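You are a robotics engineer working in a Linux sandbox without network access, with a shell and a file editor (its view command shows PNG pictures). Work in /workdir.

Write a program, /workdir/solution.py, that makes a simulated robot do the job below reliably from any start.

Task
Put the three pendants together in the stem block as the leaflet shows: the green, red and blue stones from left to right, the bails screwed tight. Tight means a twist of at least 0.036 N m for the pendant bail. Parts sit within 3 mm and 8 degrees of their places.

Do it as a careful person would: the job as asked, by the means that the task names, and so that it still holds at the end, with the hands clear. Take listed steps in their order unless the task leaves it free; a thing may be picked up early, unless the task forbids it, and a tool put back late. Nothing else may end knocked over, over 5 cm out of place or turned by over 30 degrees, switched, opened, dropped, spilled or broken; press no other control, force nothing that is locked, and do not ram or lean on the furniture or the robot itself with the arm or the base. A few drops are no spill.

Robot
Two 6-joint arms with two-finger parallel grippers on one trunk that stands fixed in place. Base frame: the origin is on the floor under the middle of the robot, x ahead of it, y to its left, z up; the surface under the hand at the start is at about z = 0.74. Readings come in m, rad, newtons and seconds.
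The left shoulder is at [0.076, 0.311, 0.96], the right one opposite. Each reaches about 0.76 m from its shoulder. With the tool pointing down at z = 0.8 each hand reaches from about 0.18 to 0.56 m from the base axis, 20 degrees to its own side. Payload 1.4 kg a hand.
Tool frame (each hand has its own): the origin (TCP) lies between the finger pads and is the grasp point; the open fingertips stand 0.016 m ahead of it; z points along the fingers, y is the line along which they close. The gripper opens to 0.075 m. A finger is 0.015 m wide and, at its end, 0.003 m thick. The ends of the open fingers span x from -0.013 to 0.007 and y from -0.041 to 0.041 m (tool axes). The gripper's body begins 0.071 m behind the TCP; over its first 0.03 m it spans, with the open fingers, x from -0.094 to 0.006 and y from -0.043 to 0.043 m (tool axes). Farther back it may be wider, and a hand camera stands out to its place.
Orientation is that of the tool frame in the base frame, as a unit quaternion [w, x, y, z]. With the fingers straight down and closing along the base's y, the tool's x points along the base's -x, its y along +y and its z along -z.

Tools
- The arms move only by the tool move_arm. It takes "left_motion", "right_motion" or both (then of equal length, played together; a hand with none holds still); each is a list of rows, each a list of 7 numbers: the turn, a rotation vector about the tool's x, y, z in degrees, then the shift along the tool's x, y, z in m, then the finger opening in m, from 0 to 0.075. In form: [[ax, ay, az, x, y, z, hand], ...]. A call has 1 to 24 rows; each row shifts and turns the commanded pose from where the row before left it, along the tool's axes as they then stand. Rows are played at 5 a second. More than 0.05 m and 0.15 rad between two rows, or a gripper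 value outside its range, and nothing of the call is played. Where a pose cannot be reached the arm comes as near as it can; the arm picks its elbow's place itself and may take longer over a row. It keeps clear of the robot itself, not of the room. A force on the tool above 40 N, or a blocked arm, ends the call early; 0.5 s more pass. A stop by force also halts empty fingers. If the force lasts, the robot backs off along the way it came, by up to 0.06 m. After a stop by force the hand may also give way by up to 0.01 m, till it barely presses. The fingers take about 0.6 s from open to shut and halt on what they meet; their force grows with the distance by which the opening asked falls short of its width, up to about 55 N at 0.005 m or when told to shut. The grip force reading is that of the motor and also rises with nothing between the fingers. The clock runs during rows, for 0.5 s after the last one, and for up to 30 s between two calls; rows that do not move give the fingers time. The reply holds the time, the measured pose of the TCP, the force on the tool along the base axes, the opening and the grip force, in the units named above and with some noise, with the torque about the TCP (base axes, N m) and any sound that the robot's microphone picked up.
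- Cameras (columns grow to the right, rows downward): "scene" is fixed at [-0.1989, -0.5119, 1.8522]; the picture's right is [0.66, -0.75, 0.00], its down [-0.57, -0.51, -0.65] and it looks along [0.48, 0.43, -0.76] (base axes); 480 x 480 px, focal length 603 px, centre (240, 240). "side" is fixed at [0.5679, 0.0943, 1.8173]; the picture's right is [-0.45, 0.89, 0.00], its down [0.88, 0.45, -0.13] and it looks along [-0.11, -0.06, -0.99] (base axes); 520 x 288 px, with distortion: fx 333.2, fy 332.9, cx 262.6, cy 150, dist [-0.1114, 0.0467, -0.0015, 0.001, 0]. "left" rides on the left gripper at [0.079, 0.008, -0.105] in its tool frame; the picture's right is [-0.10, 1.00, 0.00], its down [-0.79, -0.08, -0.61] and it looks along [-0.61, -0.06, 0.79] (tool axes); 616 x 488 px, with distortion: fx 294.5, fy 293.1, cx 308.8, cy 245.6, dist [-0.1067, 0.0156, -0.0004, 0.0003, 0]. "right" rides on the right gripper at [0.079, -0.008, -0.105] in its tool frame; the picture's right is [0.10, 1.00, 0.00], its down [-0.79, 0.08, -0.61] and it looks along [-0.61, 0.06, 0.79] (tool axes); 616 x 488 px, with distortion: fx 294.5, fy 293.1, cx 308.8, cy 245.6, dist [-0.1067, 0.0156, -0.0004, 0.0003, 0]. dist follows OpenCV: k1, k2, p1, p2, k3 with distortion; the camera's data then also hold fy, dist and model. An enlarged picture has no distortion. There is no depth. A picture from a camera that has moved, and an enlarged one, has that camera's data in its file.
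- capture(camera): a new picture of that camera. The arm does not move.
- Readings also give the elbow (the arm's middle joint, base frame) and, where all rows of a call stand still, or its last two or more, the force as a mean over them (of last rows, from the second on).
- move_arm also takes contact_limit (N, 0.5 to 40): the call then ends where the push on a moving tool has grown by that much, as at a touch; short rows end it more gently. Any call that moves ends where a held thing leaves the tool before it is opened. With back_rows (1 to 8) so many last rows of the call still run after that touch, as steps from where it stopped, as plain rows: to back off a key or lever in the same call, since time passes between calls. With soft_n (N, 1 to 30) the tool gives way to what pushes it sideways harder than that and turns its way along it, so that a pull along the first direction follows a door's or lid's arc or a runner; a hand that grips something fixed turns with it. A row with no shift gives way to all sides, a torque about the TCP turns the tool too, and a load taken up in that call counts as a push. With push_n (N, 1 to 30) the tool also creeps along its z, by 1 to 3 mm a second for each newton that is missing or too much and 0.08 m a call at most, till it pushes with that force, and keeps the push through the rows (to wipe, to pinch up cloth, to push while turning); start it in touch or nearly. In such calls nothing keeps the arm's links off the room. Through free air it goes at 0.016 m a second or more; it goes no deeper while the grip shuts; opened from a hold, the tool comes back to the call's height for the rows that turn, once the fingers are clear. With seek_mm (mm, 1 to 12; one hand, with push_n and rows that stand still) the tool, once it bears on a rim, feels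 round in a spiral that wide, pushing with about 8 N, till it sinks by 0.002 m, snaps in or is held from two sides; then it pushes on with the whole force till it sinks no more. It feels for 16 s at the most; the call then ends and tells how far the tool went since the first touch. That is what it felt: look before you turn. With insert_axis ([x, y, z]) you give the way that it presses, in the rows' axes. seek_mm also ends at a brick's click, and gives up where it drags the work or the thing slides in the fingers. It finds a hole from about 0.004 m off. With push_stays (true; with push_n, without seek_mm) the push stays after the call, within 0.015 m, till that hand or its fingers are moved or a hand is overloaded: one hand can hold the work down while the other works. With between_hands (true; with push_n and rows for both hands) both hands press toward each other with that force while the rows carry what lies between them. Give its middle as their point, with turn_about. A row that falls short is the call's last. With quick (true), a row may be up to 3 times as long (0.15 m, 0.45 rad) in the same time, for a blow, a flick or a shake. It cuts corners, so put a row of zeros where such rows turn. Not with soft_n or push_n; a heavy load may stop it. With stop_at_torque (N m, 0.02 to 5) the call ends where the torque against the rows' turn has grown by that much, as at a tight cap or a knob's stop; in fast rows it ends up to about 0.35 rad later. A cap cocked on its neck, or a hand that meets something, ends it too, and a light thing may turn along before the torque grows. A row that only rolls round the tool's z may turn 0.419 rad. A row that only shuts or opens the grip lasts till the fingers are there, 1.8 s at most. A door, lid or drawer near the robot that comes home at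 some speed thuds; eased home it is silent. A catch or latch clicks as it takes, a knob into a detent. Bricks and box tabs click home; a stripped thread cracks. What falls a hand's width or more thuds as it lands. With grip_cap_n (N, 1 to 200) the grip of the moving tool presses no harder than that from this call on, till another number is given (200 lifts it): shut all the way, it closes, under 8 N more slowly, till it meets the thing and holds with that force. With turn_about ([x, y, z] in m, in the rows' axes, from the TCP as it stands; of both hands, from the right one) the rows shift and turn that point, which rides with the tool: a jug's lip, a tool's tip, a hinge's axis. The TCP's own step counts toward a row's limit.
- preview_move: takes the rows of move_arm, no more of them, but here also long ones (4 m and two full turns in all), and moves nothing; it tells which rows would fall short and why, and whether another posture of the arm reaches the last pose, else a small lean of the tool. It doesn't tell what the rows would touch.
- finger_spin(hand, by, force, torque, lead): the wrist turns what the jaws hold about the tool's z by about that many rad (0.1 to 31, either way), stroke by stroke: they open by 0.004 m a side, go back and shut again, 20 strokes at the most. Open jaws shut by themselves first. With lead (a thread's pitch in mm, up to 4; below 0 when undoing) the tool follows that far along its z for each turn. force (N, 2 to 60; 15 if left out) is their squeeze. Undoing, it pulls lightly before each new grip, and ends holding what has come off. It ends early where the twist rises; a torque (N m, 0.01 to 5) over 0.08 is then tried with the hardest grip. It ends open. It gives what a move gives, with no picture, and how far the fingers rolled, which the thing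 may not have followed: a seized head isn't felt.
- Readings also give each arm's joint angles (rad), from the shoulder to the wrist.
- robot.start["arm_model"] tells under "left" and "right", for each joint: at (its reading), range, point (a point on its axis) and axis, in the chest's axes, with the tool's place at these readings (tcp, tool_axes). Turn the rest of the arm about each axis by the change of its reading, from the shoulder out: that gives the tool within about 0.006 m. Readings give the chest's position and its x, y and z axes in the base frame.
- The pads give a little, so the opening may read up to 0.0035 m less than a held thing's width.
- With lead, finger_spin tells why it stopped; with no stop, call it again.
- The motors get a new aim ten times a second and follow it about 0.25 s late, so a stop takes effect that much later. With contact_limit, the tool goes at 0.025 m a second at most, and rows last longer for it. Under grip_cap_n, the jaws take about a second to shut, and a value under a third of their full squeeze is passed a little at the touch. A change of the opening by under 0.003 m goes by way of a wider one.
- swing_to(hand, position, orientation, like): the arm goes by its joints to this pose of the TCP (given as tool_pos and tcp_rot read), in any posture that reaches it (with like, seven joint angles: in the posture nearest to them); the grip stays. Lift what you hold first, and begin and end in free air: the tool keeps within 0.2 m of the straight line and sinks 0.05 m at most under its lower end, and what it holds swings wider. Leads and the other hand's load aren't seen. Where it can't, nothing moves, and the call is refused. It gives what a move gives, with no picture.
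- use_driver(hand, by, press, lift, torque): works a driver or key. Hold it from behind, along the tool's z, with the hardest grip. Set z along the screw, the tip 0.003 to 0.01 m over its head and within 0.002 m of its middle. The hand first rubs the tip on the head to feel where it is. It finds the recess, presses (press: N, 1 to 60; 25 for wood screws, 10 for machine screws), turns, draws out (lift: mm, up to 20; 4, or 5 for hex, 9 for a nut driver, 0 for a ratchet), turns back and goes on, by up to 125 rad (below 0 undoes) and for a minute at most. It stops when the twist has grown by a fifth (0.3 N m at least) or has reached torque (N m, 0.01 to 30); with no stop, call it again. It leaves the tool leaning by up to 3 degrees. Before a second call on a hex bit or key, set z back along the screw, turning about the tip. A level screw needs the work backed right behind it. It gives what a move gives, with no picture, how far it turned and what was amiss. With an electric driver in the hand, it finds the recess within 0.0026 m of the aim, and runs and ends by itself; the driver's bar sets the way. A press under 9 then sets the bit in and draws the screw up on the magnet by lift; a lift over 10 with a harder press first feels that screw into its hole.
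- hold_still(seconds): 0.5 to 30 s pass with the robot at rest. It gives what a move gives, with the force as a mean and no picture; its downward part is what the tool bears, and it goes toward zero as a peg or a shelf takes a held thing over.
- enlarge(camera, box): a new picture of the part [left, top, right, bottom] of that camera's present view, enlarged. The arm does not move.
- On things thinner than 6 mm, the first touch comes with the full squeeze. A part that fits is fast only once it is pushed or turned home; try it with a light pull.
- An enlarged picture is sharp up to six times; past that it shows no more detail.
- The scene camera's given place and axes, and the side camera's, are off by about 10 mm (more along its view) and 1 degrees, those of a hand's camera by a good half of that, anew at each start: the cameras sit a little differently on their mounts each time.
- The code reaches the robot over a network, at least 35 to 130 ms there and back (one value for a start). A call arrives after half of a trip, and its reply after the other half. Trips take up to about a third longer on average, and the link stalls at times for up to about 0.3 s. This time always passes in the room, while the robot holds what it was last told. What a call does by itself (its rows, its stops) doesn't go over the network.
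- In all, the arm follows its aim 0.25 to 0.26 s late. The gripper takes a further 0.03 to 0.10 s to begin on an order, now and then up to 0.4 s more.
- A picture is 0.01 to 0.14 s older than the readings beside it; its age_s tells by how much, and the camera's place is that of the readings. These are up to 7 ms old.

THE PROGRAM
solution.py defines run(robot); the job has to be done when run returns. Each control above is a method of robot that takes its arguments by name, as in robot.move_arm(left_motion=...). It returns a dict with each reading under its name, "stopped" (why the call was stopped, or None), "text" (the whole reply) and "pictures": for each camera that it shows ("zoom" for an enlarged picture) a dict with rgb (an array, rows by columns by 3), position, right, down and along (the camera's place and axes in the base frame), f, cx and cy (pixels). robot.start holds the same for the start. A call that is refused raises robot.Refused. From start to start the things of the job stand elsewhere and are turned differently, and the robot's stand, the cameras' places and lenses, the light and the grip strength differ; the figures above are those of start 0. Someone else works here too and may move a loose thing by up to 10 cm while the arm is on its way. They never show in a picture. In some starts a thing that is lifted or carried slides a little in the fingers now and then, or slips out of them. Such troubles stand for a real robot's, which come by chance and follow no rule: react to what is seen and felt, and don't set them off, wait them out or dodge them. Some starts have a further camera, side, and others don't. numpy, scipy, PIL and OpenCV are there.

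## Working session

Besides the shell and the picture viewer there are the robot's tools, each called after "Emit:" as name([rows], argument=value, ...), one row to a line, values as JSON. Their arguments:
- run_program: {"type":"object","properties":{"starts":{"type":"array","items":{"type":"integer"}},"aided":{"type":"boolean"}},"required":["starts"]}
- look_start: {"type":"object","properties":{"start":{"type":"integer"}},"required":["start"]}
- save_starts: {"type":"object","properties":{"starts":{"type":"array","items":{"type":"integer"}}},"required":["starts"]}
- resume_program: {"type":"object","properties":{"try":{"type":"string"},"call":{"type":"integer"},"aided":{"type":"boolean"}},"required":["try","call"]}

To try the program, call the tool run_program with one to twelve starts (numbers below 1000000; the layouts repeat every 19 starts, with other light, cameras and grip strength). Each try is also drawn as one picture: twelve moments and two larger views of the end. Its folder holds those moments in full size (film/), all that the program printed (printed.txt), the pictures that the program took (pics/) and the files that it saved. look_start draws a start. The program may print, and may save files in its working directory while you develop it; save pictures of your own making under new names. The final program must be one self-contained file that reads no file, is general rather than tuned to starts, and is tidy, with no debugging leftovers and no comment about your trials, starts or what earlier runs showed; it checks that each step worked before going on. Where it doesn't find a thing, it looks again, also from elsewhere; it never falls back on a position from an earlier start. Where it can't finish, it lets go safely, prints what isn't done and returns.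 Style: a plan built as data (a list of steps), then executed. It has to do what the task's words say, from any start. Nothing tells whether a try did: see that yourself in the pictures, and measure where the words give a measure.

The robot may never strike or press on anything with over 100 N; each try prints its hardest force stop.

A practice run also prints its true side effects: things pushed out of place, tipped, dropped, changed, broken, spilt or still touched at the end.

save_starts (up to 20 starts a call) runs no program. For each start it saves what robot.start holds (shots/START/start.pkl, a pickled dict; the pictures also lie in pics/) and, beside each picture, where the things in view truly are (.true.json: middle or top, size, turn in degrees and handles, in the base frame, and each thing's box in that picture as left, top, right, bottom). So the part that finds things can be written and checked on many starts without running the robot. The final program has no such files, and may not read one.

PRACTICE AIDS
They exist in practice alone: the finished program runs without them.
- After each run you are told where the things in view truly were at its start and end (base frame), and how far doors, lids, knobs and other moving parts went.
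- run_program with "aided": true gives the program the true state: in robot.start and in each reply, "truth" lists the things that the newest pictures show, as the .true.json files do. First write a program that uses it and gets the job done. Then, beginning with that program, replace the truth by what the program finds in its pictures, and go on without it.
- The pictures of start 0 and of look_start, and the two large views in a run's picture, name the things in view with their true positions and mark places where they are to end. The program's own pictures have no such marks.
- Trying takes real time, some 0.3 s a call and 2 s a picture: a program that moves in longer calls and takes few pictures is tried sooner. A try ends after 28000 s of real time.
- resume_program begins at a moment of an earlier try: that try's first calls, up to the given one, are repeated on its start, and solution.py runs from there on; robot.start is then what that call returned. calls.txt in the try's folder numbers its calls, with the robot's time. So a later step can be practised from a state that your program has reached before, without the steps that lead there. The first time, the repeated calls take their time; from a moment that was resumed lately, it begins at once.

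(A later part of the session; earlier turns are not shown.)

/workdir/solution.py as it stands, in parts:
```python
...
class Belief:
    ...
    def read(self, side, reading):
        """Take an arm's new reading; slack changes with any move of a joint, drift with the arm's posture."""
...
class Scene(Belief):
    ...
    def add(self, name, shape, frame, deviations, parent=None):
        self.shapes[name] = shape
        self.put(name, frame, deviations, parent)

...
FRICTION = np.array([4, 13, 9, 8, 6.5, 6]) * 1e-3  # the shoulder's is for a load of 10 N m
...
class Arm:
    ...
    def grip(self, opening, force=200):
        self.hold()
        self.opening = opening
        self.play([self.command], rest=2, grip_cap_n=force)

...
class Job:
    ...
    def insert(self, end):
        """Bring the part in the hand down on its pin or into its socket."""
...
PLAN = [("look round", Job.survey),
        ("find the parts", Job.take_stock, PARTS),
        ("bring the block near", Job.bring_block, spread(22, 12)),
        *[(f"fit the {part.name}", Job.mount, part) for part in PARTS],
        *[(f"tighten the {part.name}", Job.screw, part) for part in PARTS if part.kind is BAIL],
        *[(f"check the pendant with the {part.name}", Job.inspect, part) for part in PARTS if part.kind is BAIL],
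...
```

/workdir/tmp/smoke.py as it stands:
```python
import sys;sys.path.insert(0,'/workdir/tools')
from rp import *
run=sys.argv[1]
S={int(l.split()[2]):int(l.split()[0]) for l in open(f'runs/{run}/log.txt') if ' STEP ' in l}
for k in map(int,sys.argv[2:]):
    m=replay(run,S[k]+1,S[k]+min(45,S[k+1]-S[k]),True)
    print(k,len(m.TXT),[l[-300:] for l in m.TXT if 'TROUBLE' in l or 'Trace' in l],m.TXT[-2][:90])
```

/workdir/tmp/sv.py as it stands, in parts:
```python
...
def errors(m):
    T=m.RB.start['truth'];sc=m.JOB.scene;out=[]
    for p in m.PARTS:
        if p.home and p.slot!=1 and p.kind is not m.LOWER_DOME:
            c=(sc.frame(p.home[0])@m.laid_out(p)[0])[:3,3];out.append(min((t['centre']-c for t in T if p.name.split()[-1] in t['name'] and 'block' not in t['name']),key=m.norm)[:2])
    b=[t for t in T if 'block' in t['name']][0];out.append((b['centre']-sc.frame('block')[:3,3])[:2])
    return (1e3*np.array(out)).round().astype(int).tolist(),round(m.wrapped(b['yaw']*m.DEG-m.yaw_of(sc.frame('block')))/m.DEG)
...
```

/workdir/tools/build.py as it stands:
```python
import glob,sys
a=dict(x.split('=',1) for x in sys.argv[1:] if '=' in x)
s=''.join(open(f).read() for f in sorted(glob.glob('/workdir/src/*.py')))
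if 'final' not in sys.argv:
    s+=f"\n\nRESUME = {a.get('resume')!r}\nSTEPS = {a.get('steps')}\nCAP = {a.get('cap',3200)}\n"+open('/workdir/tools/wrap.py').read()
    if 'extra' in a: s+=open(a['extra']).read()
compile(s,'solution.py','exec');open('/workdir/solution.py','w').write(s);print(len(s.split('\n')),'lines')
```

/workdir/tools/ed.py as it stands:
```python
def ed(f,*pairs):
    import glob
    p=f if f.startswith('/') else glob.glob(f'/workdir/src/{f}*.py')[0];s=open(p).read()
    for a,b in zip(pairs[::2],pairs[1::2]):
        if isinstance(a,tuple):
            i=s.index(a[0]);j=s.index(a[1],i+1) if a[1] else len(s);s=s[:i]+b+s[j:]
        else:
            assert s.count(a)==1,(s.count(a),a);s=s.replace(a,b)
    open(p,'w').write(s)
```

View /workdir/tmp/m.png

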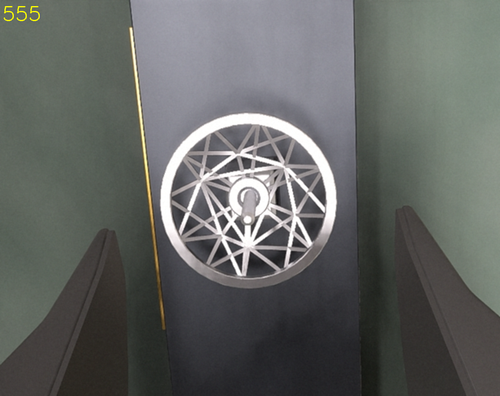

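```bash
cd /workdir && W=150 tools/lg 036_start239 862 968 'fit block|fit left b|fit right b|stroke|fit right lower|glide' | grep -E "mouth|sink|upper dome: " | sed 's/right upper dome//; s/stems.*//' | cut -c1-130 | head -60
```

```text
 864 fit : sup 0.86 sur 1.1 d [-0.6 0.2 -0.3] [0.5 -0.5 -0.1] 
 867 fit : sup 0.92 sur 1.1 d [-0.6 -0.3 -0.] [1. 0.2 -0.3] 
 867 mouth off [-5.3 -2.8 15.5] [0.5 -1.3 0.5] true-believed [2.3 -1.3 -0.2] tilt 2 
 869 fit : sup 0.91 sur 1.3 d [-0.6 -0.3 -0.2] [1.2 0.1 -0.5] 
 869 mouth off [-3.5 1.7 0.6] [-0.1 -0.4 -0.] true-believed [1.4 -0.9 -0.2] tilt 1 
 875 fit : sup 0.87 sur 1.3 d [-0.6 -0.3 -0.2] [1.3 0.4 -0.3] 
 875 mouth off [-7.3 -1.8 0.5] [0.5 -2.8 1.1] true-believed [-0.7 0.8 -0.1] tilt 3 
 881 sink 6.8 went [-1. 1.2 -0.8] F [0.6, 0.5, 6.3]
 882 fit : sup 0.89 sur 1.1 d [-0.5 -0.3 -0.2] [1. 0.4 -0.3] 
 882 mouth off [-3.2 2.6 0.1] [-0. -2. 1.9] true-believed [0.2 0.4 0.4] tilt 3 
 885 fit : sup 0.87 sur 1.0 d [-0.5 -0.3 -0.2] [1. 0.1 -0.2] 
 885 mouth off [-0.6 5.1 7.5] [-0.8 0.7 0.1] true-believed [0.5 -0.3 -1.] tilt 1 
 891 fit : sup 0.86 sur 1.1 d [-0.5 -0.2 -0.3] [1. 0.3 -0.2] 
 891 mouth off [-1.6 2.7 1.] [-1.8 1. 1.6] true-believed [0.4 1.1 -0.6] tilt 2 
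 897 sink 7.0 went [-2.1 0. -1.9] F [2.3, 2.2, 5.0]
 898 fit : sup 0.88 sur 1.1 d [-0.5 -0.2 -0.2] [1.1 0.5 -0.2] 
 898 mouth off [-3.5 1.4 0.5] [-0.5 -0.8 1.2] true-believed [-0.5 0.5 -0.] tilt 2 
 901 fit : sup 0.87 sur 1.1 d [-0.5 -0.3 -0.2] [1. 0.4 -0.4] 
 901 mouth off [-2.4 3.5 11.6] [-0.1 -0.1 -0.2] true-believed [0.3 0.4 -1.2] tilt 1 
 907 fit : sup 0.90 sur 1.1 d [-0.5 -0.2 -0.2] [1. 0.4 -0.4] 
 907 mouth off [-0.5 4.6 3.6] [-0.7 -0.2 0.9] true-believed [0.4 0.3 -0.2] tilt 2 
 913 sink 7.0 went [-0.9 0.7 -2.9] F [0.0, -0.2, 4.1]
 914 fit : sup 0.89 sur 1.1 d [-0.5 -0.2 -0.2] [1.1 0.4 -0.3] 
 914 mouth off [-1.7 2.1 0.2] [-0.9 -0.8 2.3] true-believed [-0.4 -0.2 0.2] tilt 2 
 917 fit : sup 0.88 sur 1.0 d [-0.5 -0.3 -0.1] [1. 0.3 -0.2] 
 917 mouth off [-1.3 3.7 13.8] [-0.1 0.2 -0.2] true-believed [1.1 -0.8 -0.4] tilt 1 
 923 fit : sup 0.91 sur 1.1 d [-0.5 -0.2 -0.2] [1.1 0.3 -0.3] 
 923 mouth off [-1.9 1.2 2.7] [-0.4 -0. 1.1] true-believed [-0.3 -0.3 0.6] tilt 1 
 929 sink 7.0 went [-0.3 -0.4 -4.1] F [0.5, 1.5, 5.2]
 930 sink 9.6 went [-0.7 -0.3 -4.2] F [0.7, -0.5, 4.9]
 931 fit : sup 0.91 sur 1.0 d [-0.5 -0.2 -0.2] [1. 0.3 -0.2] 
 931 mouth off [-2.9 -0.3 -0.4] [-0.4 -0.8 1.9] true-believed [-0.2 1.2 0.8] tilt 2 
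 934 fit : sup 0.89 sur 1.0 d [-0.4 -0.2 -0.2] [1. 0.3 -0.2] 
 934 mouth off [-1.7 2.3 11.5] [-0.3 -0.1 -0.2] true-believed [0.6 -0.5 -0.2] tilt 2 
 940 fit : sup 0.89 sur 1.0 d [-0.4 -0.2 -0.2] [1. 0.4 -0.3] 
 940 mouth off [-1.4 2. 3.4] [-0.7 -0.5 0.4] true-believed [0.3 -0.2 -0.] tilt 2 
 946 sink 7.0 went [-0.7 -0.6 -3.7] F [0.4, 0.5, 3.6]
 947 sink 9.3 went [-0.8 -0.5 -3.9] F [-0.3, -0.6, 4.7]
 948 fit : sup 0.90 sur 1.0 d [-0.5 -0.2 -0.2] [1.1 0.3 -0.2] 
 948 mouth off [-2.2 1.8 -0.] [-0.9 -0.8 1.] true-believed [0.1 -0.9 0.4] tilt 2 
 951 fit : sup 0.86 sur 1.0 d [-0.4 -0.2 -0.2] [0.9 0.4 -0.4] 
 951 mouth off [-2.2 -0.8 9.9] [0.4 -0.3 -0.2] true-believed [0.1 -0.3 -0.5] tilt 2 
 957 fit : sup 0.89 sur 1.0 d [-0.4 -0.2 -0.2] [1. 0.2 -0.4] 
 957 mouth off [-0.2 0.9 2.8] [-0. -0.3 0.1] true-believed [0.1 -0. 0.6] tilt 2 
 963 sink 7.0 went [-0.1 -0.1 -6.9] F [-0.2, 0.0, 1.4]
 964 sink 9.4 went [-0.9 -0.6 -9.2] F [0.6, 0.5, 0.4]
 965 fit : sup 0.88 sur 1.0 d [-0.4 -0.2 -0.1] [1. 0.4 -0.3] 
 965 mouth off [-1.4 -0.9 -5.6] [-0.3 -0.8 0.7] true-believed [0.4 0.8 -0.1] tilt 2 
```

```bash
cd /workdir && W=150 tools/lg 036_start239 836 897 'fit|=|mouth' | cut -c1-120 | head -60
```

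```text
 836 travel r [425.8 -169.8 800.4] tilt 5 miss [0.3 -0.9 0.2] w 53.8
 838 glide r miss [-0.4 1.4 -0.9] [0.2 0.2 0.3] z 23.5 F [-0.1, 1.0, 1.8] Tz -0.04 w 53.8
 840 stroke r miss [-2.6 -0.4 -4.5] [-0.1 0.3 0.1] q3 0.13
 841 stroke r miss [-1. -0.5 -4.6] [0. -0.1 -0.] q3 0.14
 842 stroke r miss [-1.5 -1. -4.4] [-0.1 0.2 -0.1] q3 0.14
 843 stroke r miss [-1.1 -0.9 -4.1] [-0.1 -0.1 0.1] q3 0.14
 844 stroke r miss [-1.2 -0.8 -3.8] [-0.3 0.2 -0.1] q3 0.15
 847 stroke r miss [-1.4 -0.3 -3.2] [-0.2 0.3 0.1] q3 0.16
 848 stroke r miss [-1.4 -0.4 -3.] [-0.2 0.4 0.] q3 0.17
 849 stroke r miss [-1.2 -0.9 -2.7] [-0.3 0.2 -0.] q3 0.17
 850 stroke r miss [-1.4 -0.5 -2.6] [-0.3 0. -0.] q3 0.18
 851 stroke r miss [-1.2 -1.3 -2.2] [-0.5 0.1 0.] q3 0.18
 854 stroke r miss [-1.5 -0.8 -3.4] [-0.6 0.3 0.3] q3 0.14
 855 stroke r miss [-1.6 -0.8 -3.1] [-0.3 0.2 -0.1] q3 0.15
 856 stroke r miss [-1.4 -1. -2.3] [-0.4 0.3 0.2] q3 0.16
 857 stroke r miss [-1.4 -1. -2.1] [-0.2 0. 0.] q3 0.16
 858 stroke r miss [-1.4 -1.1 -2.1] [-0.6 -0.1 0.] q3 0.16
 862 grip r (0, 15) -> 39.0 15.4
 863 glide r miss [4.6 1.2 11.5] [-0. -0.7 0.1] z 40.4 F [0.2, -0.5, -1.7] Tz 0.01 w 39.0
 865 glide r miss [5.4 1.5 11.] [0.1 -0.5 -0.1] z 87.0 F [-0.2, 0.6, -2.0] Tz -0.03 w 39.0
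 866 travel r [314.1 -46. 843.1] tilt 14 miss [6.2 3.3 19.] w 39.0
 868 glide r miss [3.9 -1.5 11.4] [0.3 -0.7 -0.1] z 57.1 F [-1.4, -2.2, 1.8] Tz -0.04 w 39.0
 870 stroke r miss [9.8 3.8 3.3] [0.8 -1.6 -0.] q3 -0.2
 871 stroke r miss [8.9 2.7 2.8] [0.7 -1.6 0.] q3 -0.21
 872 stroke r miss [8.6 2.5 2.5] [0.6 -1.5 0.] q3 -0.21
 873 stroke r miss [6.1 0.9 3.2] [0.2 -1. 0.1] q3 -0.21
 874 stroke r miss [7.8 1.2 3.1] [0.4 -1.1 -0.2] q3 -0.23
 876 stroke r miss [4.6 -0.8 2.7] [-0. -0.8 0.1] q3 -0.21
 877 stroke r miss [2.4 -2.3 2.7] [-0. -0.3 -0.1] q3 -0.24
 878 stroke r miss [2.4 -2. 2.5] [-0.3 -0.2 -0.2] q3 -0.23
 879 stroke r miss [3.2 -1.1 2.6] [0.3 -0.6 -0.1] q3 -0.24
 880 stroke r miss [3.1 -2. 2.1] [-0.2 -0.2 -0.1] q3 -0.24
 881 sink 6.8 went [-1. 1.2 -0.8] F [0.6, 0.5, 6.3]
 883 glide r miss [0.4 -1. 2.9] [-0.1 -0. -0.1] z 59.6 F [0.0, -0.3, -2.5] Tz 0.0 w 39.0
 884 glide r miss [0.3 -4.5 3.8] [-0.7 0.4 0.1] z 64.7 F [3.3, 2.2, -0.8] Tz -0.07 w 39.0
 886 stroke r miss [0.7 -4.3 3.1] [-0.3 0.2 -0.4] q3 -0.2
 887 stroke r miss [1.4 -2.9 2.6] [-0.4 0.1 -0.2] q3 -0.18
 888 stroke r miss [1.7 -3.5 2.3] [-0.2 0.1 -0.2] q3 -0.17
 889 stroke r miss [2.9 -2.6 2.3] [-0.1 -0.1 -0.4] q3 -0.16
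 890 stroke r miss [2. -2.8 2.2] [-0.1 -0.1 -0.2] q3 -0.17
 892 stroke r miss [2. -1.4 1.9] [-0.2 -0.4 0.2] q3 -0.22
 893 stroke r miss [1.7 -2. 0.4] [-0.3 0.1 -0.2] q3 -0.22
 894 stroke r miss [1.2 -2.7 0.7] [-0.1 -0. -0.2] q3 -0.22
 895 stroke r miss [2.3 -2. 0.2] [-0.2 -0. -0.2] q3 -0.21
 896 stroke r miss [2.4 -2.6 0.7] [-0. -0.3 -0.3] q3 -0.22
 897 sink 7.0 went [-2.1 0. -1.9] F [2.3, 2.2, 5.0]
```

```bash
cd /workdir && cat > tmp/e1.py <<'E'
import sys;sys.path.insert(0,'/workdir/tools')
from ed import ed
ed('80','''                break
        arm.grip(0, kind.squeeze)
''','''                break
        else:
            arm.unlearn()
        arm.grip(0, kind.squeeze)
''')
ed('60','''    def eased(self):''','''    def unlearn(self):
        """Drop what was learnt from moves that were not free after all."""
        self.in_step, self.friction = False, FRICTION

    def eased(self):''')
E
python tmp/e1.py; python tmp/smoke.py 029_start200 3 9 18 21 | cut -c1-100; python tools/build.py final; python - <<'E'
import ast,re,collections
s=open('/workdir/solution.py').read();t=ast.parse(s)
names=set()
for n in ast.walk(t):
    if isinstance(n,(ast.FunctionDef,ast.ClassDef)): names.add(n.name)
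    if isinstance(n,ast.Name) and isinstance(n.ctx,ast.Store): names.add(n.id)
    if isinstance(n,ast.Attribute) and isinstance(n.ctx,ast.Store): names.add(n.attr)
    if isinstance(n,ast.alias): names.add(n.asname or n.name)
loads=collections.Counter([n.id for n in ast.walk(t) if isinstance(n,ast.Name) and isinstance(n.ctx,ast.Load)]+[n.attr for n in ast.walk(t) if isinstance(n,ast.Attribute) and isinstance(n.ctx,ast.Load)])
print('unused',[n for n in names if not loads[n]])
for f in ast.walk(t):
    if isinstance(f,ast.FunctionDef):
        L={n.id for n in ast.walk(f) if isinstance(n,ast.Name) and isinstance(n.ctx,ast.Load)}
        S={n.id for n in ast.walk(f) if isinstance(n,ast.Name) and isinstance(n.ctx,ast.Store)}|{a.arg for a in f.args.args}
        if S-L-{'_'}: print(f.name,S-L-{'_'})
import builtins
print('undefined',[n for n in {n.id for n in ast.walk(t) if isinstance(n,ast.Name)} if n not in names and not hasattr(builtins,n) and n not in {a.arg for a in ast.walk(t) if isinstance(a,ast.arg)}])
print(max(map(len,s.split('\n'))))
E
cat src/10_geom.py; head -20 solution.py
```

```text
3 53 []  251 STEP 4 fit the middle stem t 411.6
9 74 []  478   stroke l miss [ 0.2  0.2 -0. ] [-0.1  0.3  0.2] lead [ 2 17  3 -1 -4 -2] q3 -0.19
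18 62 []  987   glide l miss [ 0.1  0.8 -0.2] [ 0.1 -0.1 -0.3] z 60.5 lead [ -4 -15  12  -7   1 -13
21 10 [] 1366 STEP 22 check the pendant with the middle bail t 2395.8
1715 lines
unused ['_']
mount {'kind'}
undefined ['error']
144
import contextlib
import functools
import itertools
from dataclasses import dataclass, replace

import cv2
import numpy as np
from scipy.ndimage import gaussian_filter1d
from scipy.spatial.transform import Rotation

MM, DEG = 1e-3, np.pi / 180
X, Y, Z = np.eye(3)


class Trouble(Exception):
    """A step did not work out."""


# ---------------------------------------------------------------- poses

def rot(vector):
    return cv2.Rodrigues(np.asarray(vector, float))[0]


def rotvec(matrix):
    return Rotation.from_matrix(matrix).as_rotvec()


def pose(place=(0, 0, 0), axes=np.eye(3)):
    result = np.eye(4)
    result[:3, :3], result[:3, 3] = axes, place
    return result


def level_pose(x, y, z, yaw=0.0):
    return pose((x, y, z), rot(yaw * Z))


def inverse(frame):
    return pose(-frame[:3, 3] @ frame[:3, :3], frame[:3, :3].T)


def carry(frame, points):
    return np.asarray(points) @ frame[:3, :3].T + frame[:3, 3]


def nudged(frame, step):
    """The frame shifted by step[:3] and turned about its own origin by step[3:]."""
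    return pose(frame[:3, 3] + step[:3], rot(step[3:]) @ frame[:3, :3])


def gap(goal, frame):
    """The step that nudges the frame onto the goal."""
    return np.r_[goal[:3, 3] - frame[:3, 3], rotvec(goal[:3, :3] @ frame[:3, :3].T)]


def raised(frame, height):
    return pose(height * Z) @ frame


def yaw_of(frame):
    return np.arctan2(frame[1, 0], frame[0, 0])


def wrapped(angle, period=2 * np.pi):
    return (angle + period / 2) % period - period / 2


def norm(vectors):
    return np.linalg.norm(vectors, axis=-1)


def unit(vectors):
    return vectors / np.maximum(norm(vectors), 1e-12)[..., None]


def cross_matrix(v):
    return np.array([[0, -v[2], v[1]], [v[2], 0, -v[0]], [-v[1], v[0], 0]])


# ---------------------------------------------------------------- arm kinematics

SIDES = {"left": 1, "right": -1}
DOWN = np.diag([-1.0, 1.0, -1.0])
AXES = np.array([Z, Y, Y, Y, X, Z])
LINKS = np.array([[.02, 0, 0], [0, 0, .264], [.245, 0, .06], [0, 0, -.074], [0, 0, 0], [-.044, 0, -.1663]])
LOWEST = np.array([-2.0, -1.536, -1.05, -3.107, -1.536, -2.06])  # the elbow is kept from stretching out
HIGHEST = np.array([2.0, 2.06, 1.48, -.035, 1.536, 2.06])
MASSES = [(1, 1.47, (0, 0, .13)), (2, .98, (.12, 0, .055)), (3, .47, (0, 0, -.055)),
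          (4, .4, (0, 0, 0)), (5, .9, (0, 0, -.08))]


def arm_base(side):
    return pose((.06, .3 * SIDES[side], .96))


def chain(joints):
    """The tool's pose in the arm's base, and each joint's origin and axes."""
    place, axes, origins, turns = np.zeros(3), np.eye(3), [], []
    for axis, link, angle in zip(AXES, LINKS, joints):
        axes = axes @ rot(axis * angle)
        origins.append(place)
        turns.append(axes)
        place = place + axes @ link
    return pose(place, axes @ DOWN), np.array(origins), np.array(turns)


def solve_joints(tool):
    """The joint angles for a tool pose in the arm's base; None beyond the arm's length."""
    hand = tool[:3, :3] @ DOWN
    wrist = tool[:3, 3] - hand @ LINKS[5]
    swing = np.arctan2(wrist[1], wrist[0])
    back = rot(-swing * Z)
    hand = back @ hand
    pitch = np.arctan2(hand[0, 2], hand[2, 2])
    out, _, up = back @ wrist - rot(pitch * Y) @ LINKS[3] - LINKS[0]
    span, upper, fore = np.hypot(out, up), LINKS[1, 2], np.hypot(LINKS[2, 0], LINKS[2, 2])
    if not .05 < span < upper + fore:
        return None
    shoulder = np.arctan2(out, up) - np.arccos((upper ** 2 + span ** 2 - fore ** 2) / (2 * upper * span))
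    elbow = np.arccos((span ** 2 - upper ** 2 - fore ** 2) / (2 * upper * fore)) - np.arctan2(LINKS[2, 0], LINKS[2, 2])
    return np.array([swing, shoulder, elbow, pitch - shoulder - elbow,
                     -np.arcsin(np.clip(hand[1, 2], -1, 1)), np.arctan2(hand[1, 0], hand[1, 1])])


def gravity_torques(joints):
    _, origins, turns = chain(joints)
    axes = np.einsum("jab,jb->ja", turns, AXES)
    torques = np.zeros(6)
    for j, mass, centre in MASSES:
        levers = origins[j] + turns[j] @ centre - origins[:j + 1]
        torques[:j + 1] += 9.81 * mass * (levers[:, 0] * axes[:j + 1, 1] - levers[:, 1] * axes[:j + 1, 0])
    return torques


def hand_axes(heading, tilt=0.0, lean=0.0, roll=0.0):
    """Tool axes: fingers down, then tilted towards the heading, leant sideways and rolled."""
    return rot(heading * Z) @ rot(-tilt * Y) @ rot(lean * X) @ rot(roll * Z) @ DOWN

import contextlib
import functools
import itertools
from dataclasses import dataclass, replace

import cv2
import numpy as np
from scipy.ndimage import gaussian_filter1d
from scipy.spatial.transform import Rotation

MM, DEG = 1e-3, np.pi / 180
X, Y, Z = np.eye(3)


class Trouble(Exception):
    """A step did not work out."""


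# ---------------------------------------------------------------- poses
```

```bash
cd /workdir && cat > tmp/e1.py <<'E'
import sys;sys.path.insert(0,'/workdir/tools')
from ed import ed
ed('80','''        scene, name, kind = self.scene, part.name, part.kind
        self.bring_block''','''        scene, name = self.scene, part.name
        self.bring_block''')
ed('10','import contextlib\n','''"""Puts three pendants together in the stem block: stem, lower dome, stone, upper dome and bail, screwed tight.

The hand cameras fit the outlines of known shapes, and one filter keeps both the things' poses and the arms' errors.
PLAN, at the end of the file, lists the steps; run carries them out and takes stock anew where one of them fails.
"""
import contextlib
''')
E
python tmp/e1.py; python tmp/smoke.py 029_start200 3 | cut -c1-100; python tools/build.py final; cp -r src old/src_v8; cp solution.py old/final_v8.py
```

```text
3 53 []  251 STEP 4 fit the middle stem t 411.6
1720 lines
```

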